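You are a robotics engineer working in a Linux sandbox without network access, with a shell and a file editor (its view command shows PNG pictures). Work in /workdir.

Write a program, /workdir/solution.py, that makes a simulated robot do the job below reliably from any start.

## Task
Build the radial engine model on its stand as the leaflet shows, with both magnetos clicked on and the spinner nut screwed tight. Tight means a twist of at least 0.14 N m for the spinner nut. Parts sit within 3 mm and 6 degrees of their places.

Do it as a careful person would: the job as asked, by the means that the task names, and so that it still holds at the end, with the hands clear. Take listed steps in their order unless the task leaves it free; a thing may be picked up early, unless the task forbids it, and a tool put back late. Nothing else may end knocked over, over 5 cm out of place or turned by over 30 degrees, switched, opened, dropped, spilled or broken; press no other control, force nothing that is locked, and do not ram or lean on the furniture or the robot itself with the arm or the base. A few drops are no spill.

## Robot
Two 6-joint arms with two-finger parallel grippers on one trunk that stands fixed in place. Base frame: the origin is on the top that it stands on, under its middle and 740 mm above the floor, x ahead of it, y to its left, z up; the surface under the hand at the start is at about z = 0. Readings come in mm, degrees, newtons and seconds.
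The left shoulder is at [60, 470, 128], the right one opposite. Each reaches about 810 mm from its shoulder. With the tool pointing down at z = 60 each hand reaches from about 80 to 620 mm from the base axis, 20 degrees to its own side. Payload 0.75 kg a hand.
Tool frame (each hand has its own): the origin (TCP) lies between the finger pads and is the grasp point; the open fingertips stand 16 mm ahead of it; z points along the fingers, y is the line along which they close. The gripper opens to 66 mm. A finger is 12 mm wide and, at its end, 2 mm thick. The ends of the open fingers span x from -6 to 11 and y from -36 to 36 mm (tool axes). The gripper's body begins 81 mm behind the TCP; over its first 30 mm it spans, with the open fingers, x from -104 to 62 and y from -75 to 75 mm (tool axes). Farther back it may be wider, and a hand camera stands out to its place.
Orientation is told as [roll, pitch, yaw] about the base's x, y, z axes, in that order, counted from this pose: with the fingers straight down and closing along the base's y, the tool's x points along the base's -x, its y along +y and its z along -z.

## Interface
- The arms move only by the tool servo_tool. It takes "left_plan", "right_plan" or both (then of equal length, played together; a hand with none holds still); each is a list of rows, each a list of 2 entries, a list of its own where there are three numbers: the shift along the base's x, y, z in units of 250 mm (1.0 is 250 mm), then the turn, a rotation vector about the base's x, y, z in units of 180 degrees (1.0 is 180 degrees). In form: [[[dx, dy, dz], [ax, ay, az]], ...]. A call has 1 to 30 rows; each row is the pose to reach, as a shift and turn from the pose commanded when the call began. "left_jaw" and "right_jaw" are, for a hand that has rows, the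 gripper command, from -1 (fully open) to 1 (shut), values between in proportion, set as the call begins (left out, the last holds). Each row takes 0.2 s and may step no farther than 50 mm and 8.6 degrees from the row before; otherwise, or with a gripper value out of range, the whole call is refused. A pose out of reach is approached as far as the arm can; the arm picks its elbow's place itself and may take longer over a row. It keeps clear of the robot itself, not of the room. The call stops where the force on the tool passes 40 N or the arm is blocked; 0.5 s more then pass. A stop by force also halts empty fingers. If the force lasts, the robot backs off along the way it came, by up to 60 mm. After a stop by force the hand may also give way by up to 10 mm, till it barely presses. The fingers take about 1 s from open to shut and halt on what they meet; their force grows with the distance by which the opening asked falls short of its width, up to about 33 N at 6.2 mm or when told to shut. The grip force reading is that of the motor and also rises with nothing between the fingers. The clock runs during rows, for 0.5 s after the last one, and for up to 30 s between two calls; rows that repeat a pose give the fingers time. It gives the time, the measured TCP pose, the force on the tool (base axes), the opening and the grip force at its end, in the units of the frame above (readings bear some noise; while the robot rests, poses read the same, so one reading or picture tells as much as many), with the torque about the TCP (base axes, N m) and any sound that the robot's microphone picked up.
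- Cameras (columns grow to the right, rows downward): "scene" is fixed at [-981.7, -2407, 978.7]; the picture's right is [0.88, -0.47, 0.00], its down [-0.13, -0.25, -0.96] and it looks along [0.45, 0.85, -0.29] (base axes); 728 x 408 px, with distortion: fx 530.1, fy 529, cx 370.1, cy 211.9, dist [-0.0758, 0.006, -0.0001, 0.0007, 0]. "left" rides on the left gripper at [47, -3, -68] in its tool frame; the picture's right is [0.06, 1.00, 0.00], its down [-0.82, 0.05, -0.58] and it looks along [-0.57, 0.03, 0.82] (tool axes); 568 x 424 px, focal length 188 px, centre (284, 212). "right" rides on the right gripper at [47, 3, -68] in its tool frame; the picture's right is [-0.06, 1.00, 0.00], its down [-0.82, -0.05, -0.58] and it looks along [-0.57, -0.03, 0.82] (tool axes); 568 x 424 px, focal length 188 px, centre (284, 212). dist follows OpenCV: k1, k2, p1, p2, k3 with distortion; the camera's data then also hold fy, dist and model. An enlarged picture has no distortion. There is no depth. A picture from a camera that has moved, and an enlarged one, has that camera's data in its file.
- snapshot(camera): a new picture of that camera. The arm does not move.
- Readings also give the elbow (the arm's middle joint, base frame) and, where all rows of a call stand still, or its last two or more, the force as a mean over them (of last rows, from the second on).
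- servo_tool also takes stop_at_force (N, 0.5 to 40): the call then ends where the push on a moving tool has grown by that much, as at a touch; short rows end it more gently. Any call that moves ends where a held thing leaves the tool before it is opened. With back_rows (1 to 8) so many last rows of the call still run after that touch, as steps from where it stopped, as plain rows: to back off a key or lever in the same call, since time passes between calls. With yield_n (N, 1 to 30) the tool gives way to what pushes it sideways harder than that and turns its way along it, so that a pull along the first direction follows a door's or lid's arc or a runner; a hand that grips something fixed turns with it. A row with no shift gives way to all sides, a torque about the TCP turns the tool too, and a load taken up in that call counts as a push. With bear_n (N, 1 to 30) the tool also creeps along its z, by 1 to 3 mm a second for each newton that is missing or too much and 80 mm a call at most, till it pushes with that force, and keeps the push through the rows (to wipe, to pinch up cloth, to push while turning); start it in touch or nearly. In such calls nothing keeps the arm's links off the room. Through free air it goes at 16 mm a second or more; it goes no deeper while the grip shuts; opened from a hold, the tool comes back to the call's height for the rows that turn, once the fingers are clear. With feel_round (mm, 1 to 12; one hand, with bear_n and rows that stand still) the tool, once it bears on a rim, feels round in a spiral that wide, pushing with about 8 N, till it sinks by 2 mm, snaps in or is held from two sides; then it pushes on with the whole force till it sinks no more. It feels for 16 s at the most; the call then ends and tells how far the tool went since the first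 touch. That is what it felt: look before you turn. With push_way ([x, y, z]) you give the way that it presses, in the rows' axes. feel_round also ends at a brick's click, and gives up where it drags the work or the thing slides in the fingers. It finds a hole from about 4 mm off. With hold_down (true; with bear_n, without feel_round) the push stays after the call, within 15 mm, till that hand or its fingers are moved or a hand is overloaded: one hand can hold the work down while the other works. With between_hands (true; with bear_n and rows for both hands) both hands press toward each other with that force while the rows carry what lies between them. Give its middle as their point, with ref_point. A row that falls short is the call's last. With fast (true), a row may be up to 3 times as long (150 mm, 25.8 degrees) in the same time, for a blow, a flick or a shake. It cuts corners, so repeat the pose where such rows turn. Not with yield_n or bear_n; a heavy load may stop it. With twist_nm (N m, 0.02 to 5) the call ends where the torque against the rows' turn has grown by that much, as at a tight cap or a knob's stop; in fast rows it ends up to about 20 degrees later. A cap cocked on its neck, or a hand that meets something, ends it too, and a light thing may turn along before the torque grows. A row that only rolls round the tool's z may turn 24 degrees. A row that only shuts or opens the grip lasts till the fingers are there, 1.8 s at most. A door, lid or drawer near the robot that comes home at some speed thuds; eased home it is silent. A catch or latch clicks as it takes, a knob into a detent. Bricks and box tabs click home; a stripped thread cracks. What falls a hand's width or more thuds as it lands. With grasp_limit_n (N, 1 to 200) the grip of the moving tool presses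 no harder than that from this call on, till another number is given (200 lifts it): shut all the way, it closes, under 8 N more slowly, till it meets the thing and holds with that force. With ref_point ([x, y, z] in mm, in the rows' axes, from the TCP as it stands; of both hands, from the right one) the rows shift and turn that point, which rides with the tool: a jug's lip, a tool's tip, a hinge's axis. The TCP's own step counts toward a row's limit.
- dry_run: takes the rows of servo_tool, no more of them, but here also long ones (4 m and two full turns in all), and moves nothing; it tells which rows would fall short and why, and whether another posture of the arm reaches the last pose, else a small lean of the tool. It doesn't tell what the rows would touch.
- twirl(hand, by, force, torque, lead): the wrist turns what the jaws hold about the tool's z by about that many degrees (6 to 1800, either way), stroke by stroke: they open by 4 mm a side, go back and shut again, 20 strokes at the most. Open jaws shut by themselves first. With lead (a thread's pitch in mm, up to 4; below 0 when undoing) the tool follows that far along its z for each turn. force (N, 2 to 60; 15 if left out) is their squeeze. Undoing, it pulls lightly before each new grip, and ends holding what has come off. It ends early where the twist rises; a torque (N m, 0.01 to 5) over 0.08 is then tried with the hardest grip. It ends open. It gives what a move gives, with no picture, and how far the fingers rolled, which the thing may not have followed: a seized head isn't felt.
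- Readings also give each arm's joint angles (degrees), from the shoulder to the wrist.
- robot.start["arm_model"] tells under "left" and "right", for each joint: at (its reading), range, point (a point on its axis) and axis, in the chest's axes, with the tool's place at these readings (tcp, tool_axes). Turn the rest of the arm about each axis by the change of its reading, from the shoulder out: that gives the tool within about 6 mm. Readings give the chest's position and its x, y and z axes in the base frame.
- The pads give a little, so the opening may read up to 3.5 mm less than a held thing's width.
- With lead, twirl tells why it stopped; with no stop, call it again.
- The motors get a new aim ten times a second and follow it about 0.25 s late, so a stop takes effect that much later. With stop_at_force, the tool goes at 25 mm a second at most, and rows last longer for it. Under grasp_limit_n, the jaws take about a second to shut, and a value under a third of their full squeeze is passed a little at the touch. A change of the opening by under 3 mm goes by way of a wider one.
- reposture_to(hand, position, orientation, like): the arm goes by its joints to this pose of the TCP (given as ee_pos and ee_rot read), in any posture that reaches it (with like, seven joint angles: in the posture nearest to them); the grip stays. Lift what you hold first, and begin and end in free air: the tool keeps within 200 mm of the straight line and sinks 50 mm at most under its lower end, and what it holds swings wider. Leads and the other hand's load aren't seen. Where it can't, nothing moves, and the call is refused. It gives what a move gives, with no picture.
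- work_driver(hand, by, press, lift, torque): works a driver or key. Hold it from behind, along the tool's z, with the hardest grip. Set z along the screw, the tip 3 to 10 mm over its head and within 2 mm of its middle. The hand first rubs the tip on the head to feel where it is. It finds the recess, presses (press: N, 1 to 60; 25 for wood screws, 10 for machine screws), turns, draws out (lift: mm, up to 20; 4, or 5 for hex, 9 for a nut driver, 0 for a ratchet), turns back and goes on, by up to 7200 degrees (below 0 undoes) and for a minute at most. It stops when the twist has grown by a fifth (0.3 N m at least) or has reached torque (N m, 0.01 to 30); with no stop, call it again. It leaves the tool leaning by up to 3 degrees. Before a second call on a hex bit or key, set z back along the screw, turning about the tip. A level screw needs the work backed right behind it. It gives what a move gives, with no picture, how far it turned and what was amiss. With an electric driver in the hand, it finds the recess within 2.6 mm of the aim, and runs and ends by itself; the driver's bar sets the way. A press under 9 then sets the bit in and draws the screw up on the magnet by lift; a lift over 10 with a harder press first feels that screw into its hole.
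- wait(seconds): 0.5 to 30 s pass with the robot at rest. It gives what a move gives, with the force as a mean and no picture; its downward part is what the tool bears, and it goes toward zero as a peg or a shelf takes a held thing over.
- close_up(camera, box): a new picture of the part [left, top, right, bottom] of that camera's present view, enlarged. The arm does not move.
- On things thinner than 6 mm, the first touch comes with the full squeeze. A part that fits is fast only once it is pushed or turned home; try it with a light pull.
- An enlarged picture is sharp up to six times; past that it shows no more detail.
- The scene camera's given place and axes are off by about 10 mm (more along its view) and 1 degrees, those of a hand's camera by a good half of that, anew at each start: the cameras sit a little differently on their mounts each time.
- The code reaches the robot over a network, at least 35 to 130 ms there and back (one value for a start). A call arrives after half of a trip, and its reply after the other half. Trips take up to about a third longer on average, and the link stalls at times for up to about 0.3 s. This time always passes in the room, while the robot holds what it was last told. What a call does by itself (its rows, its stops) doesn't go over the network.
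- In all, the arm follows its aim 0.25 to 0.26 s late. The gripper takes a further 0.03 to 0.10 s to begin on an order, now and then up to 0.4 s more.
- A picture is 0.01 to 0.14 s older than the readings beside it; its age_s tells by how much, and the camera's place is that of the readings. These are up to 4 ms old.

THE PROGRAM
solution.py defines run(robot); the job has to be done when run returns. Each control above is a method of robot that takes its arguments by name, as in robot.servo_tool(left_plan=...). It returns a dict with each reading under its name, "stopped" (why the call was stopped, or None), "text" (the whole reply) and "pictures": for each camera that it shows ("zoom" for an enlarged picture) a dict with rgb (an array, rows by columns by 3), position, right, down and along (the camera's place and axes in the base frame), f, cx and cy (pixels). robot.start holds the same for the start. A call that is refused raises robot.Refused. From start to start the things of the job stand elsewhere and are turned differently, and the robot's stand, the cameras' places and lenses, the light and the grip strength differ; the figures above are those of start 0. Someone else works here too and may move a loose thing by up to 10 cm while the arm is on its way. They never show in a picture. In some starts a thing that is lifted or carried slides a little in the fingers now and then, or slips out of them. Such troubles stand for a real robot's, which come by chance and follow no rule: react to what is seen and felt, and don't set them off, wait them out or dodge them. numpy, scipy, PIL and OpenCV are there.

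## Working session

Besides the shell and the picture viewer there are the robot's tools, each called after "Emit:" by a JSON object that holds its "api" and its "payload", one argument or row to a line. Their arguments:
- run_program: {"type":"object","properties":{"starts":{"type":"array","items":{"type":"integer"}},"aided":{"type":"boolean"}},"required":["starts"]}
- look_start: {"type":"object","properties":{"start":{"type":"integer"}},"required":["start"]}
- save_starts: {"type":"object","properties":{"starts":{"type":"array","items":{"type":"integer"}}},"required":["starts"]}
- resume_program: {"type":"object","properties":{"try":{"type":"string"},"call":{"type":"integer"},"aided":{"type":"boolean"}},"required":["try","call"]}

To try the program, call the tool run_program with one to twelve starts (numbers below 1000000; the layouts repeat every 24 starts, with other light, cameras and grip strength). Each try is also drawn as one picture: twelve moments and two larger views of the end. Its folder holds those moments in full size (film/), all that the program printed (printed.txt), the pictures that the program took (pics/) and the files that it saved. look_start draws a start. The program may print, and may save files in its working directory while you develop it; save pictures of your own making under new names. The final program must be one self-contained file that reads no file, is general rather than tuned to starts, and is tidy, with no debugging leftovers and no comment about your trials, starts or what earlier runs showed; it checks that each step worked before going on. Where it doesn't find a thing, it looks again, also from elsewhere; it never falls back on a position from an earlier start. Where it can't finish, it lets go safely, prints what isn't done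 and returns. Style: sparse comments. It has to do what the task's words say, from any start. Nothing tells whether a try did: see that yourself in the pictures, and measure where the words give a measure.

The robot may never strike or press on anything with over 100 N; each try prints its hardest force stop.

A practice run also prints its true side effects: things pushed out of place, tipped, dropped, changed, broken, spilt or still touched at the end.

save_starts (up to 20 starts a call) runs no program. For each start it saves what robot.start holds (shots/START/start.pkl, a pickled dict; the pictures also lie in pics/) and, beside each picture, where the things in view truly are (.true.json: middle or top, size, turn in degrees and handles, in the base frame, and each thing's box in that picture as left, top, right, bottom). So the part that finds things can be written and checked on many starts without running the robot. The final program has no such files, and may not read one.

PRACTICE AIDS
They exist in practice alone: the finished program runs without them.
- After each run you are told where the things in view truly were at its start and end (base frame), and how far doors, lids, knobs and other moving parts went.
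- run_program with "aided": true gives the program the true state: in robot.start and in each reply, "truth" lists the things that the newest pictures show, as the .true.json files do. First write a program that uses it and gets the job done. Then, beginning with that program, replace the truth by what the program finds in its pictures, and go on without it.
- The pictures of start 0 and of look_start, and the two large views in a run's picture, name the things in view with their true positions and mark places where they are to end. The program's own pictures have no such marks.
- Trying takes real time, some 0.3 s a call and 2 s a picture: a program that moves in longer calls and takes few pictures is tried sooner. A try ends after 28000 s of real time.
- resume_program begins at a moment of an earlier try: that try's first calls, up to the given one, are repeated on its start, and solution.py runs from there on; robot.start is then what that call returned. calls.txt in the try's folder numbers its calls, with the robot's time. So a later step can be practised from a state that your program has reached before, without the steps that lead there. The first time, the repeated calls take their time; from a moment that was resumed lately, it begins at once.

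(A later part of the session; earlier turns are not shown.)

Emit:
{"api": "run_program", "payload": {
  "starts": [4,1,7,23,0,2]
}}

```text
start 4: the program ran to its end; ended at 1209 s after 604 calls; force stops 0; side effects: none; picture: runs/024_start4/film.png
truly, at the start (base frame, mm): engine stand middle [342.0, 28.0, 69.0], turned -89.0 degrees; exhaust ring middle [415.0, -224.0, 6.0], turned -93.0 degrees; engine cylinder middle [121.0, 105.0, 15.0], turned -20.0 degrees; engine cylinder middle [241.0, 381.0, 15.0], turned -71.0 degrees; engine cylinder middle [253.0, 282.0, 15.0], turned 145.0 degrees; engine cylinder middle [258.0, 192.0, 15.0], turned -167.0 degrees; engine cylinder middle [184.0, -3.0, 15.0], turned -90.0 degrees; engine cylinder middle [103.0, 250.0, 15.0], turned -105.0 degrees; engine cylinder middle [394.0, 152.0, 15.0], turned 6.0 degrees; engine cylinder middle [343.0, 270.0, 15.0], turned 73.0 degrees; engine cylinder middle [504.0, 375.0, 15.0], turned -85.0 degrees; front crankcase middle [260.0, -129.0, 15.0], turned -103.0 degrees; ignition ring middle [217.0, -279.0, 10.0], turned -44.0 degrees; brass spacer middle [599.0, -256.0, 6.0], turned -110.0 degrees; wooden propeller middle [471.0, -8.0, 7.0], turned -89.0 degrees; magneto middle [343.0, -346.0, 11.0], turned 16.0 degrees
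truly, at the end (base frame, mm): engine stand middle [339.0, 30.0, 69.0], turned -90.0 degrees; exhaust ring middle [340.0, 31.0, 28.0], turned -63.0 degrees; engine cylinder middle [284.0, 10.0, 49.0], turned -160.0 degrees; engine cylinder middle [350.0, -27.0, 49.0], turned -78.0 degrees; engine cylinder middle [398.0, 31.0, 49.0], turned 0.0 degrees; engine cylinder middle [310.0, 81.0, 49.0], turned 121.0 degrees; engine cylinder middle [310.0, -21.0, 49.0], turned -119.0 degrees; engine cylinder middle [385.0, -6.0, 49.0], turned -38.0 degrees; engine cylinder middle [384.0, 68.0, 49.0], turned 39.0 degrees; engine cylinder middle [349.0, 88.0, 49.0], turned 80.0 degrees; engine cylinder middle [284.0, 50.0, 49.0], turned 160.0 degrees; front crankcase middle [339.0, 31.0, 67.0], turned -90.0 degrees; ignition ring middle [340.0, 31.0, 70.0], turned 91.0 degrees; gear housing middle [339.0, 31.0, 93.0], turned -114.0 degrees; brass spacer middle [339.0, 30.0, 110.0], turned -83.0 degrees; wooden propeller middle [339.0, 30.0, 123.0], turned -81.0 degrees

start 1: the program ran to its end; ended at 904 s after 499 calls; force stops 0; side effects: none; picture: runs/024_start1/film.png
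truly, at the start (base frame, mm): engine stand middle [322.0, 81.0, 69.0], turned -177.0 degrees; exhaust ring middle [430.0, -130.0, 6.0], turned -90.0 degrees; engine cylinder middle [110.0, 277.0, 15.0], turned 62.0 degrees; engine cylinder middle [348.0, 227.0, 15.0], turned -158.0 degrees; engine cylinder middle [469.0, 241.0, 15.0], turned 0.0 degrees; engine cylinder middle [123.0, 196.0, 15.0], turned 3.0 degrees; engine cylinder middle [567.0, 328.0, 15.0], turned 12.0 degrees; engine cylinder middle [208.0, 368.0, 15.0], turned 29.0 degrees; engine cylinder middle [131.0, 115.0, 15.0], turned 28.0 degrees; engine cylinder middle [424.0, 432.0, 15.0], turned -91.0 degrees; engine cylinder middle [318.0, 365.0, 15.0], turned 98.0 degrees; front crankcase middle [143.0, -67.0, 15.0], turned 26.0 degrees; ignition ring middle [247.0, -253.0, 10.0], turned -79.0 degrees; gear housing middle [254.0, 256.0, 11.0], turned 126.0 degrees; brass spacer middle [572.0, -279.0, 6.0], turned 88.0 degrees; wooden propeller middle [500.0, 90.0, 7.0], turned -89.0 degrees
truly, at the end (base frame, mm): engine stand middle [323.0, 80.0, 69.0], turned -177.0 degrees; exhaust ring middle [324.0, 80.0, 28.0], turned -86.0 degrees; engine cylinder middle [340.0, 136.0, 49.0], turned 73.0 degrees; engine cylinder middle [327.0, 21.0, 49.0], turned -87.0 degrees; engine cylinder middle [288.0, 33.0, 49.0], turned -127.0 degrees; engine cylinder middle [130.0, 61.0, 15.0], turned 90.0 degrees; engine cylinder middle [270.0, 106.0, 49.0], turned 154.0 degrees; engine cylinder middle [266.0, 66.0, 49.0], turned -167.0 degrees; engine cylinder middle [299.0, 134.0, 49.0], turned 114.0 degrees; front crankcase middle [143.0, -67.0, 15.0], turned 26.0 degrees; ignition ring middle [247.0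, -253.0, 10.0], turned -79.0 degrees; gear housing middle [254.0, 256.0, 11.0], turned 126.0 degrees; brass spacer middle [572.0, -279.0, 6.0], turned 88.0 degrees; wooden propeller middle [500.0, 90.0, 7.0], turned -89.0 degrees; magneto middle [369.0, -287.0, 11.0], turned -14.0 degrees; magneto middle [291.0, -53.0, 11.0], turned -60.0 degrees
Stopped: the cylinder does not go onto its seat.

start 7: the program ran to its end; ended at 914 s after 467 calls; force stops 0; side effects: none; picture: runs/024_start7/film.png
truly, at the start (base frame, mm): engine stand middle [352.0, 90.0, 69.0], turned -93.0 degrees; exhaust ring middle [427.0, -151.0, 6.0], turned -94.0 degrees; engine cylinder middle [270.0, 225.0, 15.0], turned -21.0 degrees; engine cylinder middle [47.0, 208.0, 15.0], turned 41.0 degrees; engine cylinder middle [320.0, 350.0, 15.0], turned -133.0 degrees; engine cylinder middle [140.0, 69.0, 15.0], turned 45.0 degrees; engine cylinder middle [489.0, 391.0, 15.0], turned 16.0 degrees; engine cylinder middle [288.0, 485.0, 15.0], turned 86.0 degrees; engine cylinder middle [163.0, 213.0, 15.0], turned 179.0 degrees; engine cylinder middle [443.0, 511.0, 15.0], turned -98.0 degrees; engine cylinder middle [439.0, 291.0, 15.0], turned -22.0 degrees; front crankcase middle [252.0, -66.0, 15.0], turned 91.0 degrees; ignition ring middle [105.0, -127.0, 10.0], turned 107.0 degrees; gear housing middle [354.0, 266.0, 11.0], turned 21.0 degrees; brass spacer middle [222.0, -327.0, 6.0], turned 50.0 degrees; wooden propeller middle [478.0, 70.0, 7.0], turned -88.0 degrees
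truly, at the end (base frame, mm): engine stand middle [351.0, 89.0, 69.0], turned -93.0 degrees; exhaust ring middle [351.0, 90.0, 28.0], turned -39.0 degrees; engine cylinder middle [319.0, 39.0, 49.0], turned -123.0 degrees; engine cylinder middle [324.0, 141.0, 49.0], turned 117.0 degrees; engine cylinder middle [294.0, 72.0, 49.0], turned -164.0 degrees; engine cylinder middle [409.0, 86.0, 49.0], turned -3.0 degrees; engine cylinder middle [394.0, 49.0, 49.0], turned -43.0 degrees; engine cylinder middle [398.0, 124.0, 49.0], turned 36.0 degrees; engine cylinder middle [364.0, 146.0, 49.0], turned 77.0 degrees; engine cylinder middle [297.0, 112.0, 49.0], turned 157.0 degrees; engine cylinder middle [358.0, 30.0, 49.0], turned -83.0 degrees; front crankcase middle [351.0, 89.0, 67.0], turned 87.0 degrees; ignition ring middle [352.0, 89.0, 70.0], turned 87.0 degrees; gear housing middle [350.0, 88.0, 93.0], turned -1.0 degrees; brass spacer middle [350.0, 89.0, 133.0], turned -53.0 degrees; wooden propeller middle [478.0, 70.0, 7.0], turned -88.0 degrees
Stopped: no way was found to mount the propeller.

start 23: the program ran to its end; ended at 1237 s after 627 calls; force stops 0; side effects: none; picture: runs/024_start23/film.png
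truly, at the start (base frame, mm): engine stand middle [330.0, 80.0, 69.0], turned -90.0 degrees; exhaust ring middle [391.0, -164.0, 6.0], turned -98.0 degrees; engine cylinder middle [258.0, 235.0, 15.0], turned 2.0 degrees; engine cylinder middle [173.0, 147.0, 15.0], turned -107.0 degrees; engine cylinder middle [289.0, 397.0, 15.0], turned -9.0 degrees; engine cylinder middle [413.0, 462.0, 15.0], turned 39.0 degrees; engine cylinder middle [232.0, 316.0, 15.0], turned 94.0 degrees; engine cylinder middle [345.0, 281.0, 15.0], turned 60.0 degrees; engine cylinder middle [445.0, 262.0, 15.0], turned 125.0 degrees; engine cylinder middle [515.0, 385.0, 15.0], turned 36.0 degrees; engine cylinder middle [78.0, 349.0, 15.0], turned 17.0 degrees; front crankcase middle [158.0, 26.0, 15.0], turned 137.0 degrees; ignition ring middle [167.0, -146.0, 10.0], turned 21.0 degrees; brass spacer middle [542.0, -208.0, 6.0], turned 113.0 degrees; wooden propeller middle [478.0, 96.0, 7.0], turned -97.0 degrees; magneto middle [261.0, -226.0, 11.0], turned 14.0 degrees
truly, at the end (base frame, mm): engine stand middle [327.0, 89.0, 69.0], turned -90.0 degrees; exhaust ring middle [328.0, 90.0, 28.0], turned -83.0 degrees; engine cylinder middle [338.0, 147.0, 49.0], turned 79.0 degrees; engine cylinder middle [297.0, 39.0, 49.0], turned -121.0 degrees; engine cylinder middle [337.0, 31.0, 49.0], turned -81.0 degrees; engine cylinder middle [373.0, 127.0, 49.0], turned 39.0 degrees; engine cylinder middle [298.0, 141.0, 49.0], turned 120.0 degrees; engine cylinder middle [272.0, 109.0, 49.0], turned 161.0 degrees; engine cylinder middle [386.0, 89.0, 49.0], turned 0.0 degrees; engine cylinder middle [272.0, 69.0, 49.0], turned -158.0 degrees; engine cylinder middle [372.0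, 51.0, 49.0], turned -41.0 degrees; front crankcase middle [327.0, 90.0, 67.0], turned 89.0 degrees; ignition ring middle [328.0, 89.0, 70.0], turned 90.0 degrees; gear housing middle [327.0, 90.0, 93.0], turned 77.0 degrees; brass spacer middle [327.0, 90.0, 110.0], turned 149.0 degrees; wooden propeller middle [327.0, 89.0, 123.0], turned -90.0 degrees

start 0: the program ran to its end; ended at 1103 s after 592 calls; force stops 0; side effects: none; picture: runs/024_start0/film.png
truly, at the start (base frame, mm): engine stand middle [325.0, 164.0, 69.0], turned -90.0 degrees; exhaust ring middle [430.0, -30.0, 6.0], turned -90.0 degrees; engine cylinder middle [284.0, 329.0, 15.0], turned -80.0 degrees; engine cylinder middle [187.0, 339.0, 15.0], turned -174.0 degrees; engine cylinder middle [479.0, 388.0, 15.0], turned -58.0 degrees; engine cylinder middle [171.0, 262.0, 15.0], turned 154.0 degrees; engine cylinder middle [589.0, 458.0, 15.0], turned 160.0 degrees; engine cylinder middle [317.0, 527.0, 15.0], turned 111.0 degrees; engine cylinder middle [412.0, 500.0, 15.0], turned 122.0 degrees; engine cylinder middle [413.0, 388.0, 15.0], turned -82.0 degrees; front crankcase middle [126.0, 55.0, 15.0], turned 109.0 degrees; ignition ring middle [135.0, -139.0, 10.0], turned 58.0 degrees; gear housing middle [356.0, 355.0, 11.0], turned 176.0 degrees; brass spacer middle [429.0, -268.0, 6.0], turned -94.0 degrees; wooden propeller middle [454.0, 189.0, 7.0], turned -88.0 degrees; magneto middle [604.0, -153.0, 11.0], turned 1.0 degrees
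truly, at the end (base frame, mm): engine stand middle [325.0, 164.0, 69.0], turned -90.0 degrees; exhaust ring middle [326.0, 163.0, 28.0], turned -76.0 degrees; engine cylinder middle [295.0, 114.0, 49.0], turned -121.0 degrees; engine cylinder middle [335.0, 106.0, 49.0], turned -81.0 degrees; engine cylinder middle [371.0, 202.0, 49.0], turned 39.0 degrees; engine cylinder middle [270.0, 185.0, 49.0], turned 159.0 degrees; engine cylinder middle [384.0, 163.0, 49.0], turned -1.0 degrees; engine cylinder middle [336.0, 222.0, 49.0], turned 79.0 degrees; engine cylinder middle [296.0, 216.0, 49.0], turned 119.0 degrees; engine cylinder middle [270.0, 145.0, 49.0], turned -161.0 degrees; engine cylinder middle [370.0, 126.0, 49.0], turned -41.0 degrees; front crankcase middle [325.0, 164.0, 67.0], turned 89.0 degrees; ignition ring middle [326.0, 164.0, 70.0], turned 90.0 degrees; gear housing middle [325.0, 164.0, 93.0], turned 145.0 degrees; brass spacer middle [325.0, 164.0, 110.0], turned -14.0 degrees; wooden propeller middle [325.0, 164.0, 123.0], turned -92.0 degrees

start 2: the program ran to its end; ended at 1418 s after 679 calls; force stops 0; side effects: none; picture: runs/024_start2/film.png
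truly, at the start (base frame, mm): engine stand middle [351.0, 71.0, 69.0], turned -93.0 degrees; exhaust ring middle [430.0, -130.0, 6.0], turned -90.0 degrees; engine cylinder middle [162.0, 162.0, 15.0], turned -67.0 degrees; engine cylinder middle [150.0, 66.0, 15.0], turned 50.0 degrees; engine cylinder middle [389.0, 545.0, 15.0], turned 157.0 degrees; engine cylinder middle [151.0, 283.0, 15.0], turned 172.0 degrees; engine cylinder middle [244.0, 246.0, 15.0], turned 18.0 degrees; engine cylinder middle [325.0, 377.0, 15.0], turned 88.0 degrees; engine cylinder middle [378.0, 279.0, 15.0], turned 12.0 degrees; engine cylinder middle [588.0, 348.0, 15.0], turned -162.0 degrees; engine cylinder middle [485.0, 257.0, 15.0], turned 124.0 degrees; front crankcase middle [167.0, -84.0, 15.0], turned -60.0 degrees; ignition ring middle [163.0, -253.0, 10.0], turned 121.0 degrees; gear housing middle [268.0, 358.0, 11.0], turned -144.0 degrees; brass spacer middle [571.0, -249.0, 6.0], turned 54.0 degrees; wooden propeller middle [487.0, 75.0, 7.0], turned -92.0 degrees
truly, at the end (base frame, mm): engine stand middle [341.0, 83.0, 69.0], turned -96.0 degrees; exhaust ring middle [340.0, 83.0, 28.0], turned -66.0 degrees; engine cylinder middle [307.0, 35.0, 49.0], turned -124.0 degrees; engine cylinder middle [288.0, 109.0, 49.0], turned 154.0 degrees; engine cylinder middle [399.0, 77.0, 49.0], turned -6.0 degrees; engine cylinder middle [284.0, 68.0, 49.0], turned -164.0 degrees; engine cylinder middle [389.0, 116.0, 49.0], turned 33.0 degrees; engine cylinder middle [357.0, 140.0, 49.0], turned 73.0 degrees; engine cylinder middle [345.0, 25.0, 49.0], turned -85.0 degrees; engine cylinder middle [381.0, 41.0, 49.0], turned -48.0 degrees; engine cylinder middle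 [316.0, 137.0, 49.0], turned 114.0 degrees; front crankcase middle [341.0, 83.0, 67.0], turned -96.0 degrees; ignition ring middle [342.0, 83.0, 70.0], turned -96.0 degrees; gear housing middle [341.0, 83.0, 93.0], turned -166.0 degrees; brass spacer middle [341.0, 83.0, 110.0], turned 82.0 degrees; wooden propeller middle [340.0, 83.0, 123.0], turned -98.0 degrees
```

```bash
cd /workdir/runs; for s in 4 23 0 2; do echo "== $s"; grep -v settle 024_start$s/notes.txt | awk '/PICK spinner/{f=1} f' | cut -c1-190 | head -50; done
```

```text
== 4
[c515 v141 t955] PICK spinner nut 1.24 left 0.00 [398.77 397.69] 
[c518 v142 t964]   lying spinner nut 0.68 0.80 [398.2  397.66   0.9    0.     0.01  -1.61] [-0.56 -0.04  0.9   0.    0.01 -0.6 ]
[c522 v142 t973]   grasp [0.58 0.26 0.27 0.25 0.34 0.16] [0.58 0.27 0.48 0.25 0.24 0.16] 25.20 33.5
[c524 v143 t975]   held spinner nut 25.20 0.60 29 [ 0.08 -0.12  1.57  0.18 -3.47 -0.01]
[c524 v143 t975] DELIVER 0.93 [342.46  29.22 129.4 ]
[c526 v144 t980]   stand (0.38208047, 737) 0.66 [ 3.06 -1.24  0.23  0.03  0.16  0.68]
[c529 v145 t982]   held spinner nut 25.20 0.57 30 [-0.3  -0.02 -0.38 -0.08  3.66 -0.  ]
[c530 v146 t982]   stand (0.35994694, 731) 0.64 [ 0.14  0.08  0.34  0.03  0.17 -0.01]
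[c533 v146 t993]   lower 4 [-0.47 -0.08  8.1  -0.85  0.37  0.01] [  5.8 -10.9   7. ] 25.10
[c534 v147 t993]   held spinner nut 25.10 0.69 29 [ 0.03  0.08  0.56 -0.75 -2.51 -0.01]
[c534 v147 t993]   down spinner nut 7.48 [-0.16  0.09  7.48 -0.1  -2.14  0.04]
[c535 v147 t998]   turn [ -0.13   0.56   7.09  -0.27   0.25 -94.79] [-0.05 -0.12  0.09] [-8.  12.4 -3.4] 25.00 0.45
[c536 v147 t1002]   turn [ -0.23   0.33   6.69   0.06  -0.01 -94.85] [-0.12 -0.22  0.13] [ 5.4 -9.7  5.1] 25.00 0.41
[c537 v147 t1006]   turn [  0.24   0.04   6.14   0.41   0.27 -94.8 ] [0.12 0.05 0.08] [ 4.3 -9.6  4.8] 25.00 0.54
[c538 v148 t1006]   held spinner nut 25.00 0.66 27 [-0.1  -0.01 -1.02  0.27  0.39  0.  ]
[c539 v148 t1007]   lower 7.17 [ 0.01  0.11  7.17 -0.1   0.42 -0.11] [-5.8  9.8 -2. ] 25.00
[c544 v148 t1025]   turn [  0.14   1.09   6.61  -0.07   0.3  -98.05] [-0.16  0.2   0.07] [-7.4 13.1  0.3] 25.30 0.53
[c545 v148 t1030]   turn [  0.13   0.77   6.31  -0.07  -0.14 -97.9 ] [0.01 0.05 0.12] [ 5.3 -8.8  4.8] 25.30 0.60
[c546 v148 t1034]   turn [  0.21   0.5    5.67   0.52   0.4  -98.04] [-0.08 -0.02  0.1 ] [ 2.5 -6.5  1.5] 25.30 0.63
[c547 v149 t1034]   held spinner nut 25.30 0.66 30 [-0.46 -0.15 -0.65  0.15 -1.91 -0.05]
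[c548 v149 t1035]   lower 6.25 [-0.08 -0.03  6.25 -0.1  -0.14 -0.11] [ 4.6 -7.6  1.3] 25.30
[c553 v149 t1054]   turn [  0.36   1.39   5.79  -0.13   0.21 -97.86] [-0.19  0.15  0.04] [-7.  12.8 -0.7] 25.30 0.75
[c554 v149 t1058]   turn [ -0.07   0.78   5.52   0.04  -0.04 -97.9 ] [0.22 0.13 0.11] [  6.8 -11.    5.5] 25.10 0.65
[c555 v149 t1062]   turn [  0.42   0.64   5.08   0.73   0.47 -98.03] [0.12 0.08 0.12] [ 5.9 -9.4  5.5] 25.10 0.65
[c556 v150 t1062]   held spinner nut 25.10 0.59 29 [-0.55 -0.12 -0.52  0.5  -0.75 -0.03]
[c557 v150 t1064]   lower 5.56 [-0.04  0.13  5.56 -0.29  0.11 -0.06] [ 0.8 -3.3  0. ] 25.10
[c562 v150 t1082]   turn [  0.06   0.43   5.2   -0.2   -0.04 -98.25] [0.06 0.19 0.12] [-1.8  2.8  2.2] 25.30 0.39
[c563 v150 t1086]   turn [ -0.28   0.28   4.77   0.2   -0.03 -98.21] [0.15 0.08 0.08] [ 5.9 -9.7  5.2] 25.30 0.46
[c564 v150 t1090]   turn [  0.18   0.03   4.32   0.65   0.56 -98.33] [-0.03 -0.08  0.08] [ 3.1 -7.2  2.5] 25.20 0.39
[c565 v151 t1090]   held spinner nut 25.20 0.61 32 [ 0.1  -0.2   0.02  0.01 -1.19 -0.08]
[c566 v151 t1092]   lower 4.26 [-0.18 -0.02  4.36  0.   -0.03 -0.01] [ 3.4 -4.3  0.2] 25.20
[c571 v151 t1110]   turn [ -0.15   0.34   3.6   -0.1    0.19 -98.27] [-0.18 -0.05  0.09] [-6.2 11.1  0.2] 25.90 0.32
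[c572 v151 t1114]   turn [ -0.11  -0.03   3.31  -0.13  -0.16 -98.3 ] [0.21 0.12 0.12] [  6.8 -11.2   4.9] 25.90 0.27
[c573 v151 t1118]   turn [  0.26   0.05   2.98   0.54   0.33 -98.14] [0.15 0.14 0.11] [ 3.3 -8.8  4.9] 25.90 0.53
[c574 v152 t1118]   held spinner nut 25.90 0.61 33 [ 0.17 -0.14 -0.22  0.49 -0.01 -0.12]
[c575 v152 t1119]   lower 3.20 [ 0.12 -0.    3.3  -0.19  0.14 -0.1 ] [ 1.3 -2.7 -0.4] 25.90
[c580 v152 t1137]   turn [  0.16   0.87   2.49  -0.16   0.28 -98.26] [-0.24 -0.06  0.07] [-7.7 11.6  0.3] 25.40 0.32
[c581 v152 t1142]   turn [ -0.25   0.35   2.3    0.11  -0.25 -98.3 ] [0.2  0.26 0.13] [ 6.5 -9.3  6.7] 25.40 0.32
[c582 v152 t1146]   turn [  0.14   0.14   2.07   0.39   0.5  -98.24] [-0.07 -0.03  0.1 ] [ 5.  -8.   3.6] 25.40 0.49
[c583 v153 t1146]   held spinner nut 25.40 0.63 32 [-0.15 -0.14 -0.24  0.27  0.18 -0.13]
[c584 v153 t1147]   lower 2.31 [ 0.06 -0.08  2.21 -0.17  0.33 -0.19] [-6.6  9.5 -0.6] 25.40
[c589 v153 t1165]   turn [  0.26   0.34   1.95  -0.33   0.13 -98.26] [-0.23 -0.04  0.11] [-6.3 10.4  0.5] 25.60 0.31
[c590 v153 t1170]   turn [ -0.36  -0.16   1.47   0.17  -0.49 -98.2 ] [0.2  0.2  0.06] [ 3.6 -8.6  0.8] 25.60 0.47
[c591 v153 t1174]   turn [ -0.09  -0.35   1.26   0.28   0.43 -98.04] [0.25 0.03 0.12] [ 5.4 -9.1  5. ] 25.60 0.69
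[c592 v154 t1174]   held spinner nut 25.60 0.69 33 [ 0.17 -0.12  0.22 -0.08  0.29 -0.05]
[c593 v154 t1175]   lower 1.06 [ 0.17 -0.21  1.06 -0.05  0.43 -0.06] [-6.4  8.8 -0.6] 25.60
[c598 v154 t1194]   turn [  0.08   0.53   0.67  -0.46   0.12 -97.75] [ 0.07 -0.09  0.24] [-6.6 10.5 -0.1] 24.70 0.84
[c599 v154 t1199]   > servo_tool stopped in row 18 (left hand): the held thing left the tool; the commanded pose is now the measured one stopped in row 18 (left hand): the held thing left th
[c599 v154 t1199]   turn [ -6.07 -13.6   -0.37  -0.28  -1.16 -99.59] [-0.04 -0.09 -0.01] [-3.3  3.8 -2.8] 0.10 0.00
[c603 v155 t1203]   seated spinner nut (0.266916480317395, 24) [ 1.81  1.87 -0.01  0.79 -0.12  0.01]
== 23
[c538 v147 t972] PICK spinner nut 1.13 left 0.00 [406.85 374.85] 
[c541 v148 t980]   lying spinner nut 0.75 0.80 [406.14 375.03   0.82  -0.02   0.01   0.6 ] [-0.72  0.18  0.82 -0.02  0.01  0.56]
[c545 v148 t990]   grasp [-0.05  1.39  0.36  0.13  0.01 -0.32] [ 0.08  1.47  0.86  0.13  0.01 -0.33] 25.30 32.9
[c547 v149 t992]   held spinner nut 25.30 0.59 32 [ 0.22 -0.09  1.67  1.6  -1.13 -0.04]
[c547 v149 t992] DELIVER 0.92 [330.38  77.21 129.4 ]
[c549 v150 t997]   stand (0.39724913, 768) 0.65 [-0.05  0.33 -0.3  -0.11  0.16  0.08]
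[c552 v151 t1000]   held spinner nut 25.30 0.68 31 [-0.01 -0.02 -0.03 -0.21 -0.19 -0.03]
[c553 v152 t1000]   stand (0.39779612, 787) 0.66 [ 0.1  -0.18 -0.01 -0.13  0.15 -0.01]
[c556 v152 t1010]   lower 4 [ 0.22  0.42  7.87 -0.35  0.14 -0.08] [ 1.5 -1.3 12.1] 25.30
[c557 v153 t1010]   held spinner nut 25.30 0.74 32 [ 0.19 -0.09 -0.21 -0.28 -3.25 -0.06]
[c557 v153 t1010]   down spinner nut 7.97 [ 0.49  0.37  7.97 -0.06 -3.11 -0.09]
[c558 v153 t1015]   turn [  0.32   1.07   7.7    0.21   0.1  -98.31] [-0.4   0.1   0.11] [-6.7 10.  -0.5] 25.30 0.34
[c559 v153 t1019]   turn [ -0.82   0.8    7.16   0.08   0.3  -97.96] [-0.05  0.07  0.16] [ 2.6 -5.2  5. ] 25.30 0.65
[c560 v153 t1023]   turn [ -0.38  -0.06   6.54   0.2    0.18 -98.04] [ 0.33 -0.02  0.11] [ 2.  -5.3  4.3] 25.30 0.60
[c561 v154 t1023]   held spinner nut 25.30 0.72 32 [-0.31 -0.02 -0.71 -0.24  0.44 -0.02]
[c562 v154 t1025]   lower 7.24 [ 0.39 -0.46  7.24  0.01  0.09 -0.11] [-4.7  9.4 -1. ] 25.30
[c567 v154 t1045]   turn [  0.42   1.64   6.6    0.23  -0.02 -98.24] [-0.05 -0.07  0.07] [-6.7 10.3  0.3] 25.10 0.48
[c568 v154 t1049]   turn [ -0.25   1.44   6.53   0.16   0.02 -98.19] [ 0.11 -0.03  0.09] [ 3.6 -4.4  4.3] 25.10 0.37
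[c569 v154 t1053]   turn [ -0.1    1.08   6.05   0.5    0.17 -97.95] [0.07 0.01 0.09] [ 3.6 -5.9  2.6] 25.10 0.58
[c570 v155 t1053]   held spinner nut 25.10 0.70 28 [-1.02 -0.18 -0.26  0.29 -0.31 -0.03]
[c571 v155 t1055]   lower 6.30 [-0.08 -0.33  6.41 -0.01  0.12 -0.07] [-2.6  3.  -2.5] 25.10
[c576 v155 t1074]   turn [  0.52   1.     5.87   0.07  -0.15 -98.35] [ 0.08 -0.06  0.12] [-6.   8.4 -1.4] 25.00 0.37
[c577 v155 t1080]   turn [ -0.21   0.64   5.33   0.14   0.05 -98.  ] [-0.17 -0.08  0.13] [ 2.6 -4.5  2.9] 24.70 0.63
[c578 v155 t1084]   turn [  0.02   0.23   5.2    0.15   0.18 -97.96] [-0.2   0.04  0.09] [ 3.4 -4.7  2.7] 24.70 0.70
[c579 v156 t1084]   held spinner nut 24.70 0.74 25 [-0.32 -0.17 -0.24  0.09  0.06 -0.03]
[c580 v156 t1085]   lower 5.44 [ 0.02 -0.23  5.44 -0.02  0.16  0.03] [-5.   6.7 -0.7] 24.70
[c585 v156 t1105]   turn [  0.29   0.11   5.03  -0.14  -0.18 -98.23] [0.27 0.1  0.11] [-2.3  2.7  3. ] 25.60 0.45
[c586 v156 t1109]   turn [ -0.47   0.03   4.7    0.32  -0.36 -98.4 ] [-0.18 -0.05  0.1 ] [ 2.3 -3.7  2.2] 25.60 0.34
[c587 v156 t1114]   turn [ -0.09  -0.51   4.48   0.3    0.15 -98.15] [-0.09  0.05  0.09] [ 2.  -3.2  3.1] 25.60 0.49
[c588 v157 t1114]   held spinner nut 25.60 0.74 33 [ 0.3  -0.21  0.5  -0.65 -0.16 -0.1 ]
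[c589 v157 t1115]   lower 3.98 [ 0.34 -0.3   4.11  0.13  0.14  0.19] [-2.4  7.  -4.9] 25.60
[c594 v157 t1135]   turn [  0.49   1.55   3.7   -0.18   0.07 -98.23] [0.17 0.1  0.06] [-5.1  8.9  0.2] 25.50 0.42
[c595 v157 t1139]   turn [ -0.46   1.32   3.33   0.11   0.08 -98.01] [ 0.08 -0.06  0.09] [ 4.2 -6.3  3.1] 25.50 0.56
[c596 v157 t1144]   turn [ -0.12   0.5    2.84   0.46   0.27 -98.04] [0.11 0.11 0.11] [ 4.3 -7.1  2. ] 25.50 0.57
[c597 v158 t1144]   held spinner nut 25.50 0.69 31 [-0.82 -0.18 -0.6   0.17 -0.51 -0.04]
[c598 v158 t1145]   lower 3.42 [ 0.32 -0.28  3.52 -0.09 -0.04 -0.16] [-1.5  2.  -2.5] 25.50
[c603 v158 t1164]   turn [  0.35   1.73   2.97   0.27   0.28 -98.26] [-0.24 -0.04  0.07] [-7.7 10.2  0.3] 25.40 0.35
[c604 v158 t1169]   turn [ -0.09   1.77   2.55   0.24  -0.07 -98.08] [-0.08  0.09  0.12] [ 0.4 -0.7  1.5] 25.40 0.46
[c605 v158 t1173]   turn [ -0.02   1.42   2.21   0.75   0.21 -97.94] [-0.21 -0.01  0.09] [ 2.6 -3.6 -0.4] 25.50 0.56
[c606 v159 t1173]   held spinner nut 25.50 0.75 31 [-1.26 -0.2  -0.3   0.16 -1.15 -0.03]
[c607 v159 t1174]   lower 2.46 [-0.09 -0.5   2.4  -0.04  0.18 -0.04] [ 4.  -4.8  1.5] 25.40
[c612 v159 t1193]   turn [  0.39   1.47   2.19  -0.12   0.1  -98.16] [0.12 0.1  0.15] [-4.3  7.5  1.3] 24.70 0.49
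[c613 v159 t1198]   turn [  0.03   1.23   1.72   0.21  -0.03 -98.01] [-0.06  0.02  0.05] [ 3.6 -3.8  3.7] 24.70 0.58
[c614 v159 t1202]   turn [  0.17   1.01   1.28   0.82   0.26 -98.13] [0.12 0.11 0.11] [ 4.9 -7.3  3.2] 24.70 0.43
[c615 v160 t1202]   held spinner nut 24.70 0.67 25 [-0.96 -0.2  -0.07  0.04 -0.15 -0.04]
[c616 v160 t1203]   lower 1.34 [-0.03 -0.17  1.33  0.25  0.44 -0.07] [-3.9  6.  -0.1] 24.70
[c621 v160 t1223]   turn [  0.29   1.49   0.64  -0.08   0.12 -97.86] [0.19 0.02 0.35] [-5.3  6.4  1.2] 25.10 0.79
[c622 v160 t1227]   > servo_tool stopped in row 18 (left hand): the held thing left the tool; the commanded pose is now the measured one stopped in row 18 (left hand): the held thing left th
[c622 v160 t1227]   turn [ -4.07  -9.86   0.04  -0.23  -1.   -87.5 ] [-0.13  0.   -0.04] [-3.5  4.4 -1.4] 0.10 0.00
[c626 v161 t1232]   seated spinner nut (-0.025819484825303576, 14) [ 0.38 -0.22  0.23 -0.03  0.01  0.  ]
== 0
[c550 v145 t1000] PICK spinner nut 1.11 left 0.00 [475.9  561.82] 
[c553 v146 t1009]   lying spinner nut 0.50 0.74 [475.75 561.76   0.69  -0.     0.01   0.02] [-0.15 -0.06  0.69 -0.    0.01 -0.  ]
[c557 v146 t1018]   grasp [-0.81  0.3   0.65 -0.1   0.04  0.13] [-0.71  0.33  0.85 -0.1   0.04  0.33] 24.80 32.6
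[c559 v147 t1020]   held spinner nut 24.80 0.56 30 [-0.41 -0.    2.5  -0.35 -0.34 -0.02]
[c559 v147 t1020] DELIVER 0.79 [325.34 165.66 129.4 ]
[c561 v148 t1025]   stand (0.40811723, 793) 0.70 [ 0.02  0.14  0.26 -0.04  0.14  0.01]
[c564 v149 t1028]   held spinner nut 24.80 0.53 31 [ 0.15 -0.05 -0.48 -0.47 -0.02 -0.02]
[c565 v150 t1028]   stand (0.41543397, 775) 0.69 [ 0.18 -0.01  0.24  0.03  0.12 -0.07]
[c567 v150 t1034]   lower 4 [0.06 0.28 7.17 0.26 0.04 0.04] [ 0.3  0.2 11.4] 24.80
[c568 v151 t1034]   held spinner nut 24.80 0.63 30 [-0.19  0.01  0.26 -0.4  -0.8  -0.01]
[c568 v151 t1034]   down spinner nut 6.87 [ 0.37  0.34  6.87  0.66 -0.76  0.05]
[c569 v151 t1038]   turn [  0.44   0.24   6.33  -0.02   0.02 -96.46] [0.29 0.13 0.08] [-1.5  2.5  3.5] 24.80 0.44
[c570 v151 t1042]   turn [ -0.09   0.46   5.86   0.45  -0.12 -96.11] [-0.02  0.14  0.13] [ 3.7 -3.3  3.6] 24.80 1.02
[c571 v151 t1047]   turn [ -0.32  -0.4    5.44   0.46   0.12 -96.25] [-0.06 -0.08  0.13] [ 1.1 -2.3 -0.5] 24.80 0.62
[c572 v152 t1047]   held spinner nut 24.80 0.63 31 [ 0.05 -0.07 -1.23 -0.82  0.29 -0.05]
[c573 v152 t1048]   lower 6.69 [ 0.36 -0.3   6.7   0.19 -0.02  0.23] [-3.9  6.2 -1.6] 24.90
[c578 v152 t1067]   turn [  0.43   1.03   6.32   0.25   0.26 -97.81] [0.11 0.11 0.06] [-5.2  6.   1.3] 25.50 0.71
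[c579 v152 t1071]   turn [  0.01   0.74   5.76   0.09  -0.44 -98.09] [0.03 0.01 0.11] [ 5.1 -4.   1.6] 25.50 0.41
[c580 v152 t1075]   turn [ -0.43   0.3    5.11   0.48   0.21 -97.89] [-0.15  0.1   0.13] [ 3.1 -3.5  1.7] 25.50 0.65
[c581 v153 t1075]   held spinner nut 25.50 0.63 32 [-0.13 -0.05 -0.51 -0.26 -3.33 -0.03]
[c582 v153 t1076]   lower 5.51 [-0.08 -0.44  5.55  0.18 -0.09  0.36] [ 3.8 -5.4  1.9] 25.50
[c587 v153 t1094]   > servo_tool stopped in row 13 (left hand): the torque grew by the amount asked; the commanded pose is now the measured one stopped in row 13 (left hand): the torque grew
[c587 v153 t1094]   turn [ -0.11   1.22   5.15   0.27   0.25 -66.21] [-0.35 -0.14 -0.13] [-1.7  2.7  0.6] 25.10 0.00
[c591 v154 t1098]   seated spinner nut (0.7177184305703979, 37) [0.53 0.28 4.93 0.99 0.5  0.06]
[c592 v154 t1102] real s 1424.77 cpu 89.72
== 2
[c575 v157 t1114] PICK spinner nut 4.33 left 1.23 [157.58 370.44] 
[c578 v157 t1122]   > dry_run None every row is in reach
[c579 v157 t1122]   > dry_run None every row is in reach
[c580 v157 t1122]   > dry_run None every row is in reach
[c582 v158 t1127]   lying spinner nut 0.44 0.62 [158.15 369.61  -0.07   0.01  -0.    -0.07] [ 0.57 -0.83 -0.07  0.01 -0.   -0.08]
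[c586 v158 t1136]   grasp [-0.17 -0.36 -0.6   0.03 -0.05 -0.42] [-0.19 -0.39 -0.38  0.03 -0.05 -0.42] 24.80 31.7
[c588 v159 t1139]   held spinner nut 24.80 0.72 36 [ 0.34  0.11  0.35 -0.25 -0.87  0.14]
[c588 v159 t1139] DELIVER 1.23 [347.22  68.97 129.4 ]
[c590 v160 t1143]   stand (0.49650103, 743) 0.71 [ 0.97 -0.47  0.06 -0.04 -0.07  0.07]
[c593 v161 t1146]   held spinner nut 24.80 0.65 36 [ 0.1   0.   -0.18  0.15 -0.35 -0.05]
[c594 v162 t1146]   stand (0.50585496, 729) 0.71 [-0.2  -0.3  -0.13 -0.07 -0.07 -0.  ]
[c599 v162 t1165]   lower 4 [-0.34 -0.31  8.2  -0.36 -0.04 -0.05] [ 2.8 -6.5 10.4] 24.80
[c600 v163 t1165]   held spinner nut 24.80 0.65 36 [ 0.06 -0.03 -0.15 -0.55 -0.51  0.17]
[c600 v163 t1165]   down spinner nut 8.30 [-0.36 -0.25  8.3   0.22 -0.55 -0.03]
[c601 v163 t1169]   turn [  0.28   0.03   7.73   0.03  -0.43 -86.75] [ 0.33 -0.14  0.11] [ 3.1 -5.9  3.7] 24.80 0.38
[c602 v163 t1173]   turn [  0.71   0.58   7.38   0.74  -0.69 -86.01] [ 0.1  -0.06  0.1 ] [-5.8  6.   0.6] 24.80 0.55
[c603 v163 t1177]   turn [  0.06   0.88   6.92   1.04   0.15 -86.46] [-0.35  0.14  0.09] [-6.8  9.7 -2.6] 24.80 0.27
[c604 v164 t1177]   held spinner nut 24.80 0.77 36 [-0.06  0.02 -0.31  0.62 -1.08 -0.18]
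[c605 v164 t1179]   lower 7.19 [-0.9   0.11  7.16  0.2   0.56 -0.06] [  7.1 -10.    5.5] 24.80
[c610 v164 t1200]   turn [ -0.46  -0.99   6.66  -0.1   -0.31 -98.36] [0.24 0.02 0.1 ] [ 2.7 -8.   2.4] 25.30 0.34
[c611 v164 t1204]   turn [  0.45  -0.72   6.21   0.14  -0.74 -98.17] [0.06 0.05 0.06] [-5.1  4.2 -0.2] 25.30 0.19
[c612 v164 t1208]   turn [  0.21  -0.3    5.55   0.64  -0.03 -98.18] [-0.12  0.02  0.08] [-6.5  9.8 -0.1] 25.40 0.31
[c613 v165 t1208]   held spinner nut 25.40 0.77 39 [ 0.91 -0.   -0.71  0.38 -0.28 -0.14]
[c614 v165 t1210]   lower 5.91 [-0.84  0.22  6.02  0.32  0.91  0.2 ] [ 0.  -2.   1.9] 25.40
[c619 v165 t1229]   turn [ -0.33   0.13   5.38  -0.24  -0.3  -98.47] [ 0.32 -0.04  0.1 ] [ 2.6 -6.9  4.2] 25.20 0.36
[c620 v165 t1234]   turn [  0.87   0.22   5.03   0.12  -0.89 -98.1 ] [0.05 0.06 0.1 ] [-6.   5.9 -0.4] 25.20 0.04
[c621 v165 t1238]   turn [  0.1    0.93   4.7    0.95  -0.06 -98.15] [-0.21 -0.08  0.07] [-7.3  9.   0.5] 25.10 0.23
[c622 v166 t1238]   held spinner nut 25.10 0.81 35 [-0.07  0.07 -0.52  0.53 -0.54 -0.15]
[c623 v166 t1239]   lower 5.20 [-1.05 -0.03  5.27  0.17  0.75 -0.03] [ 10.9 -15.5   4.9] 25.10
[c628 v166 t1258]   turn [ -0.     0.15   4.53  -0.32  -0.38 -98.51] [ 0.26 -0.08  0.12] [ 2.6 -7.1  3.2] 25.40 0.38
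[c629 v166 t1262]   turn [  0.57   0.32   4.19   0.17  -0.56 -98.19] [-0.1  -0.21  0.08] [-5.8  6.1  0.1] 25.40 0.17
[c630 v166 t1266]   turn [  0.04   0.58   3.64   1.07   0.31 -98.09] [-0.32  0.05  0.07] [-7.1  9.   0.4] 25.40 0.27
[c631 v167 t1266]   held spinner nut 25.40 0.77 37 [ 0.07  0.06 -0.77  0.41 -1.62 -0.1 ]
[c632 v167 t1268]   lower 4.28 [-0.8   0.08  4.22  0.18  0.66  0.03] [ 10.1 -14.    3.6] 25.40
[c637 v167 t1287]   turn [ -0.53  -1.26   3.78  -0.27  -0.39 -97.92] [-0.09  0.03  0.1 ] [ 3.5 -7.   1.8] 25.40 0.92
[c638 v167 t1291]   turn [  0.42  -1.25   3.4    0.31  -0.51 -98.15] [-0.08 -0.25  0.1 ] [-5.2  5.3  0.7] 25.40 0.49
[c639 v167 t1295]   turn [ -0.19  -0.66   2.98   0.49  -0.12 -98.18] [-0.09 -0.02  0.11] [-6.2  8.5  0.6] 25.50 0.30
[c640 v168 t1295]   held spinner nut 25.50 0.75 40 [ 1.36  0.06 -0.77  0.39 -0.79 -0.11]
[c641 v168 t1297]   lower 3.22 [-0.78  0.03  3.32  0.3   0.45  0.08] [  9.1 -13.9   5. ] 25.50
[c646 v168 t1315]   turn [ -0.35  -0.31   2.96  -0.18  -0.49 -98.32] [0.25 0.06 0.1 ] [ 2.4 -6.6  3.2] 25.50 0.58
[c647 v168 t1320]   turn [  0.3   -0.07   2.19   0.22  -0.55 -97.97] [-0.08 -0.1   0.14] [-6.2  7.   0.1] 25.00 0.44
[c648 v168 t1324]   turn [  0.09   0.43   2.     0.88   0.07 -98.02] [ 0.01 -0.08  0.11] [-8.   9.9  0. ] 25.00 0.38
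[c649 v169 t1324]   held spinner nut 25.00 0.79 35 [ 0.44  0.07 -0.58  0.37 -1.19 -0.08]
[c650 v169 t1325]   lower 2.37 [-1.01  0.08  2.34  0.23  0.32  0.17] [  9.7 -14.1   3.9] 25.00
[c655 v169 t1345]   turn [ -0.48  -0.73   1.72  -0.6   -0.45 -98.38] [0.08 0.08 0.12] [ 4.1 -7.5  2.3] 24.90 0.62
[c656 v169 t1350]   turn [  0.35  -0.72   1.45   0.25  -0.75 -97.91] [0.06 0.1  0.12] [-5.4  5.2  1.5] 25.20 0.50
[c657 v169 t1354]   turn [  0.17  -0.2    1.1    0.79   0.14 -98.32] [-0.11  0.02  0.08] [-4.5  6.2  1.8] 25.20 0.13
[c658 v170 t1354]   held spinner nut 25.20 0.77 37 [ 0.8   0.06 -0.43  0.36 -0.75 -0.09]
[c659 v170 t1356]   lower 1.21 [-0.64  0.19  1.2   0.12  0.36 -0.05] [-4.3  6.   0.5] 25.20
[c664 v170 t1375]   turn [ -0.33   0.5    0.7    0.06  -0.14 -98.06] [-0.06  0.01  0.1 ] [ 2.3 -6.4  2.2] 25.50 0.68
```

```bash
cd /workdir/runs; for s in 4 1 7 23 0 2; do echo "== $s"; grep -E 'TROUBLE|  >|REFUSED|real s' 024_start$s/notes.txt | cut -c1-210; done
```

```text
== 4
[c414 v116 t747]   > servo_tool None heard: snap
[c436 v122 t784]   > servo_tool None heard: snap
[c509 v139 t949]   > servo_tool None the right tool went since the first touch: [-0.3, -0.4, -2.0]
[c599 v154 t1199]   > servo_tool stopped in row 18 (left hand): the held thing left the tool; the commanded pose is now the measured one stopped in row 18 (left hand): the held thing left the tool; the commande
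[c604 v155 t1209] real s 1706.04 cpu 75.39
== 1
[c194 v53 t331]   > dry_run None every row is in reach
[c195 v53 t331]   > dry_run None every row is in reach
[c196 v53 t331]   > dry_run None every row is in reach
[c275 v74 t493]   > dry_run None every row is in reach
[c276 v74 t493]   > dry_run None every row is in reach
[c277 v74 t493]   > dry_run None every row is in reach
[c279 v75 t499] TROUBLE the cylinder is not where it was
[c339 v91 t606]   > dry_run None every row is in reach
[c340 v91 t606]   > dry_run None every row is in reach
[c341 v91 t606]   > dry_run None every row is in reach
[c359 v95 t642] TROUBLE the cylinder is not where it was
[c476 v127 t854] TROUBLE the cylinder does not go onto its seat
[c499 v131 t904] real s 1172.73 cpu 73.00
== 7
[c388 v111 t710]   > servo_tool stopped in row 3 (right hand): it sank and bears again, or is held from two sides; the commanded pose is now the measured one the right tool went since the first touch: [-2.7, -3
[c413 v117 t758]   > servo_tool None heard: snap
[c460 v128 t872]   > servo_tool None the right tool went since the first touch: [-0.4, -0.4, -2.3]
[c466 v130 t878] TROUBLE no way was found to mount the propeller
[c466 v130 t878] TROUBLE no way was found to mount the propeller
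[c466 v130 t878] TROUBLE no way was found to mount the propeller
[c466 v130 t878] TROUBLE no way was found to mount the propeller
[c466 v130 t878] TROUBLE no way was found to mount the propeller
[c466 v130 t878] TROUBLE no way was found to mount the propeller
[c466 v130 t878] TROUBLE no way was found to mount the propeller
[c466 v130 t878] TROUBLE no way was found to mount the propeller
[c466 v130 t878] TROUBLE no way was found to mount the propeller
[c466 v130 t878] TROUBLE no way was found to mount the propeller
[c466 v130 t878] TROUBLE no way was found to mount the propeller
[c466 v130 t878] TROUBLE no way was found to mount the propeller
[c466 v130 t878] TROUBLE no way was found to mount the propeller
[c466 v130 t878] TROUBLE no way was found to mount the propeller
[c467 v130 t914] real s 1326.99 cpu 113.91
== 23
[c316 v91 t554]   > dry_run None every row is in reach
[c317 v91 t554]   > dry_run None every row is in reach
[c318 v91 t554]   > dry_run None every row is in reach
[c424 v119 t756]   > servo_tool None heard: snap
[c449 v125 t803]   > servo_tool None heard: snap
[c457 v126 t817]   > dry_run None every row is in reach
[c458 v126 t817]   > dry_run None every row is in reach
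[c459 v126 t817]   > dry_run None every row is in reach
[c622 v160 t1227]   > servo_tool stopped in row 18 (left hand): the held thing left the tool; the commanded pose is now the measured one stopped in row 18 (left hand): the held thing left the tool; the commande
[c627 v161 t1237] real s 1774.54 cpu 77.96
== 0
[c283 v79 t508]   > dry_run None every row is in reach
[c284 v79 t508]   > dry_run None every row is in reach
[c285 v79 t508]   > dry_run None every row is in reach
[c309 v86 t549]   > dry_run None every row is in reach
[c310 v86 t549]   > dry_run None every row is in reach
[c311 v86 t549]   > dry_run None every row is in reach
[c419 v114 t754]   > servo_tool None heard: snap
[c459 v123 t831]   > servo_tool None heard: snap
[c587 v153 t1094]   > servo_tool stopped in row 13 (left hand): the torque grew by the amount asked; the commanded pose is now the measured one stopped in row 13 (left hand): the torque grew by the amount asked
[c592 v154 t1102] real s 1424.77 cpu 89.72
== 2
[c471 v132 t902]   > servo_tool None heard: snap
[c493 v138 t941]   > servo_tool None heard: snap
[c578 v157 t1122]   > dry_run None every row is in reach
[c579 v157 t1122]   > dry_run None every row is in reach
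[c580 v157 t1122]   > dry_run None every row is in reach
[c674 v171 t1408]   > servo_tool stopped in row 10 (left hand): the held thing left the tool; the commanded pose is now the measured one stopped in row 10 (left hand): the held thing left the tool; the commande
[c679 v172 t1418] real s 2028.01 cpu 75.87
```

```bash
cd /workdir/runs; grep -v settle 024_start2/notes.txt | tail -12 | cut -c1-200; grep -h -A0 'c388' 024_start7/notes.txt | cut -c150-500; echo; grep -v settle 024_start7/notes.txt | awk '/PICK brass/{f=1} f' | cut -c1-170 | head -22; echo;  grep -v settle 024_start4/notes.txt | awk '/PICK prop/{f=1} /PICK spin/{f=0} f' | cut -c1-170
```

```text
[c658 v170 t1354]   held spinner nut 25.20 0.77 37 [ 0.8   0.06 -0.43  0.36 -0.75 -0.09]
[c659 v170 t1356]   lower 1.21 [-0.64  0.19  1.2   0.12  0.36 -0.05] [-4.3  6.   0.5] 25.20
[c664 v170 t1375]   turn [ -0.33   0.5    0.7    0.06  -0.14 -98.06] [-0.06  0.01  0.1 ] [ 2.3 -6.4  2.2] 25.50 0.68
[c665 v170 t1379]   turn [  0.3   -1.76   0.24   0.09  -0.66 -97.64] [0.01 0.05 0.42] [-4.6  3.2 -0.2] 25.50 0.89
[c666 v170 t1383]   turn [ -0.29  -2.    -0.71  -0.2   -0.18 -98.04] [ 0.07 -0.03  0.13] [-10.6  13.   -0.5] 25.50 0.62
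[c667 v171 t1383]   held spinner nut 25.50 0.78 40 [ 2.05 -0.02 -2.45 -0.13 -0.87  0.04]
[c668 v171 t1385]   lower 0.85 [-0.83  0.06  0.93  0.29  0.08  0.16] [-1.7  3.1 -0.3] 25.80
[c673 v171 t1405]   turn [ -0.75  -4.65   0.16  -0.82  -0.21 -97.77] [ 0.03 -0.01  0.38] [  7.1 -12.1   1.5] 24.80 0.80
[c674 v171 t1408]   > servo_tool stopped in row 10 (left hand): the held thing left the tool; the commanded pose is now the measured one stopped in row 10 (left hand): the held thing left the tool; th
[c674 v171 t1408]   turn [  3.78  -4.13   3.1   -0.37  -1.35 -41.55] [ 0.08  0.05 -0.04] [ 2.2 -1.4  0.9] 0.00 0.00
[c678 v172 t1412]   seated spinner nut (0.03008924204467765, 32) [-1.87  0.2  -0.14 -0.04 -0.61 -0.04]
[c679 v172 t1418] real s 2028.01 cpu 75.87
ured one the right tool went since the first touch: [-2.7, -3.7, -6.6] | heard: snap | stopped in row 3 (right hand): it sank and bears again, or is held from two sides; the commanded pose is now the measured one

[c443 v124 t815] PICK brass spacer 5.28 right 2.42 [ 225.35 -326.62] 
[c446 v125 t826]   lying brass spacer 0.73 0.79 [ 226.09 -326.54   -0.9     0.1     0.05   -7.46] [ 0.73  0.17 -0.9   0.1   0.06 -1.07]
[c450 v125 t835]   grasp [ 0.83 -0.27  0.09 -0.04  0.13  0.47] [ 0.27 -0.25  0.85 -0.12 -0.15 -0.06] 16.50 32.2
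[c452 v126 t838]   held brass spacer 16.50 0.69 55 [-0.13 -0.31  0.8   0.07 -0.13 -0.02]
[c452 v126 t838] DELIVER 1.78 [355.85  90.37 103.4 ]
[c455 v127 t844]   held brass spacer 16.50 0.61 56 [ 0.24  0.   -0.04 -0.06  0.14  0.03]
[c456 v128 t844]   stand (0.5348517, 728) 0.71 [ 0.41 -0.01 -0.12 -0.07 -0.01  0.08]
[c459 v128 t853]   lower 25 [-0.66  0.61 33.24  0.35 -0.74 -0.25] [ 0.2  1.6 -0.6] 16.50
[c460 v128 t872]   > servo_tool None the right tool went since the first touch: [-0.4, -0.4, -2.3]
[c461 v128 t873]   lower -3 [ 0.22  0.69 -2.2   0.16 -0.15  0.02] [-2.2 -8.   8.1] 16.70
[c462 v129 t873]   held brass spacer 16.70 0.61 34 [ 0.64 -0.01 -3.07 -0.02  1.84  0.02]
[c462 v129 t873]   down brass spacer 0.20 [-2.11  0.67  0.2   0.18  1.7   0.02]
[c466 v130 t878]   seated brass spacer (-0.0317763033348712, 41) [-0.27 -1.06 -0.34 -0.36  0.2  -0.01]
[c466 v130 t878] TROUBLE no way was found to mount the propeller
[c466 v130 t878] TROUBLE no way was found to mount the propeller
[c466 v130 t878] TROUBLE no way was found to mount the propeller
[c466 v130 t878] TROUBLE no way was found to mount the propeller
[c466 v130 t878] TROUBLE no way was found to mount the propeller
[c466 v130 t878] TROUBLE no way was found to mount the propeller
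[c466 v130 t878] TROUBLE no way was found to mount the propeller
[c466 v130 t878] TROUBLE no way was found to mount the propeller
[c466 v130 t878] TROUBLE no way was found to mount the propeller

[c493 v135 t903] PICK propeller 4.42 right 2.42 [468.41  -9.57] 
[c496 v136 t909]   lying propeller 0.78 0.81 [472.96  -5.95  -0.28   0.01   0.    91.73] [ 3.65 -4.53 -0.28  0.01 -0.    2.09]
[c500 v136 t918]   grasp [-1.03 -0.36 -1.57  0.1  -0.22  0.06] [-0.72 -0.32 -1.17  0.04 -0.22 -0.03] 25.90 33.4
[c502 v137 t920]   held propeller 25.90 0.77 83 [ 0.18 -0.5   0.58 -0.08  0.04 -0.21]
[c502 v137 t920] DELIVER 0.78 [342.79  28.95 115.4 ]
[c505 v138 t924]   held propeller 25.90 0.75 84 [ 0.03 -0.07 -0.05 -0.03  0.2   0.  ]
[c506 v139 t924]   stand (0.53493845, 427) 0.72 [-0.28 -0.32 -1.1   0.03  0.01 -0.27]
[c508 v139 t931]   lower 13 [-0.07 -0.35 20.34 -0.3  -0.39 -0.12] [2.8 2.2 2.9] 25.90
[c509 v139 t949]   > servo_tool None the right tool went since the first touch: [-0.3, -0.4, -2.0]
[c510 v139 t950]   lower -3 [-0.35 -0.16 -1.12 -0.41 -0.82  0.14] [ -5.3 -10.6  11.7] 26.60
[c511 v140 t950]   held propeller 26.60 0.52 75 [ 0.11 -0.09 -2.2  -1.35  1.08 -1.01]
[c511 v140 t950]   down propeller 0.74 [-1.64 -0.67  0.74 -0.24  0.47  1.67]
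[c515 v141 t955]   seated propeller (0.06883190551155169, 70) [ 0.32  0.09  2.03 -0.13 -0.19  2.63]
```

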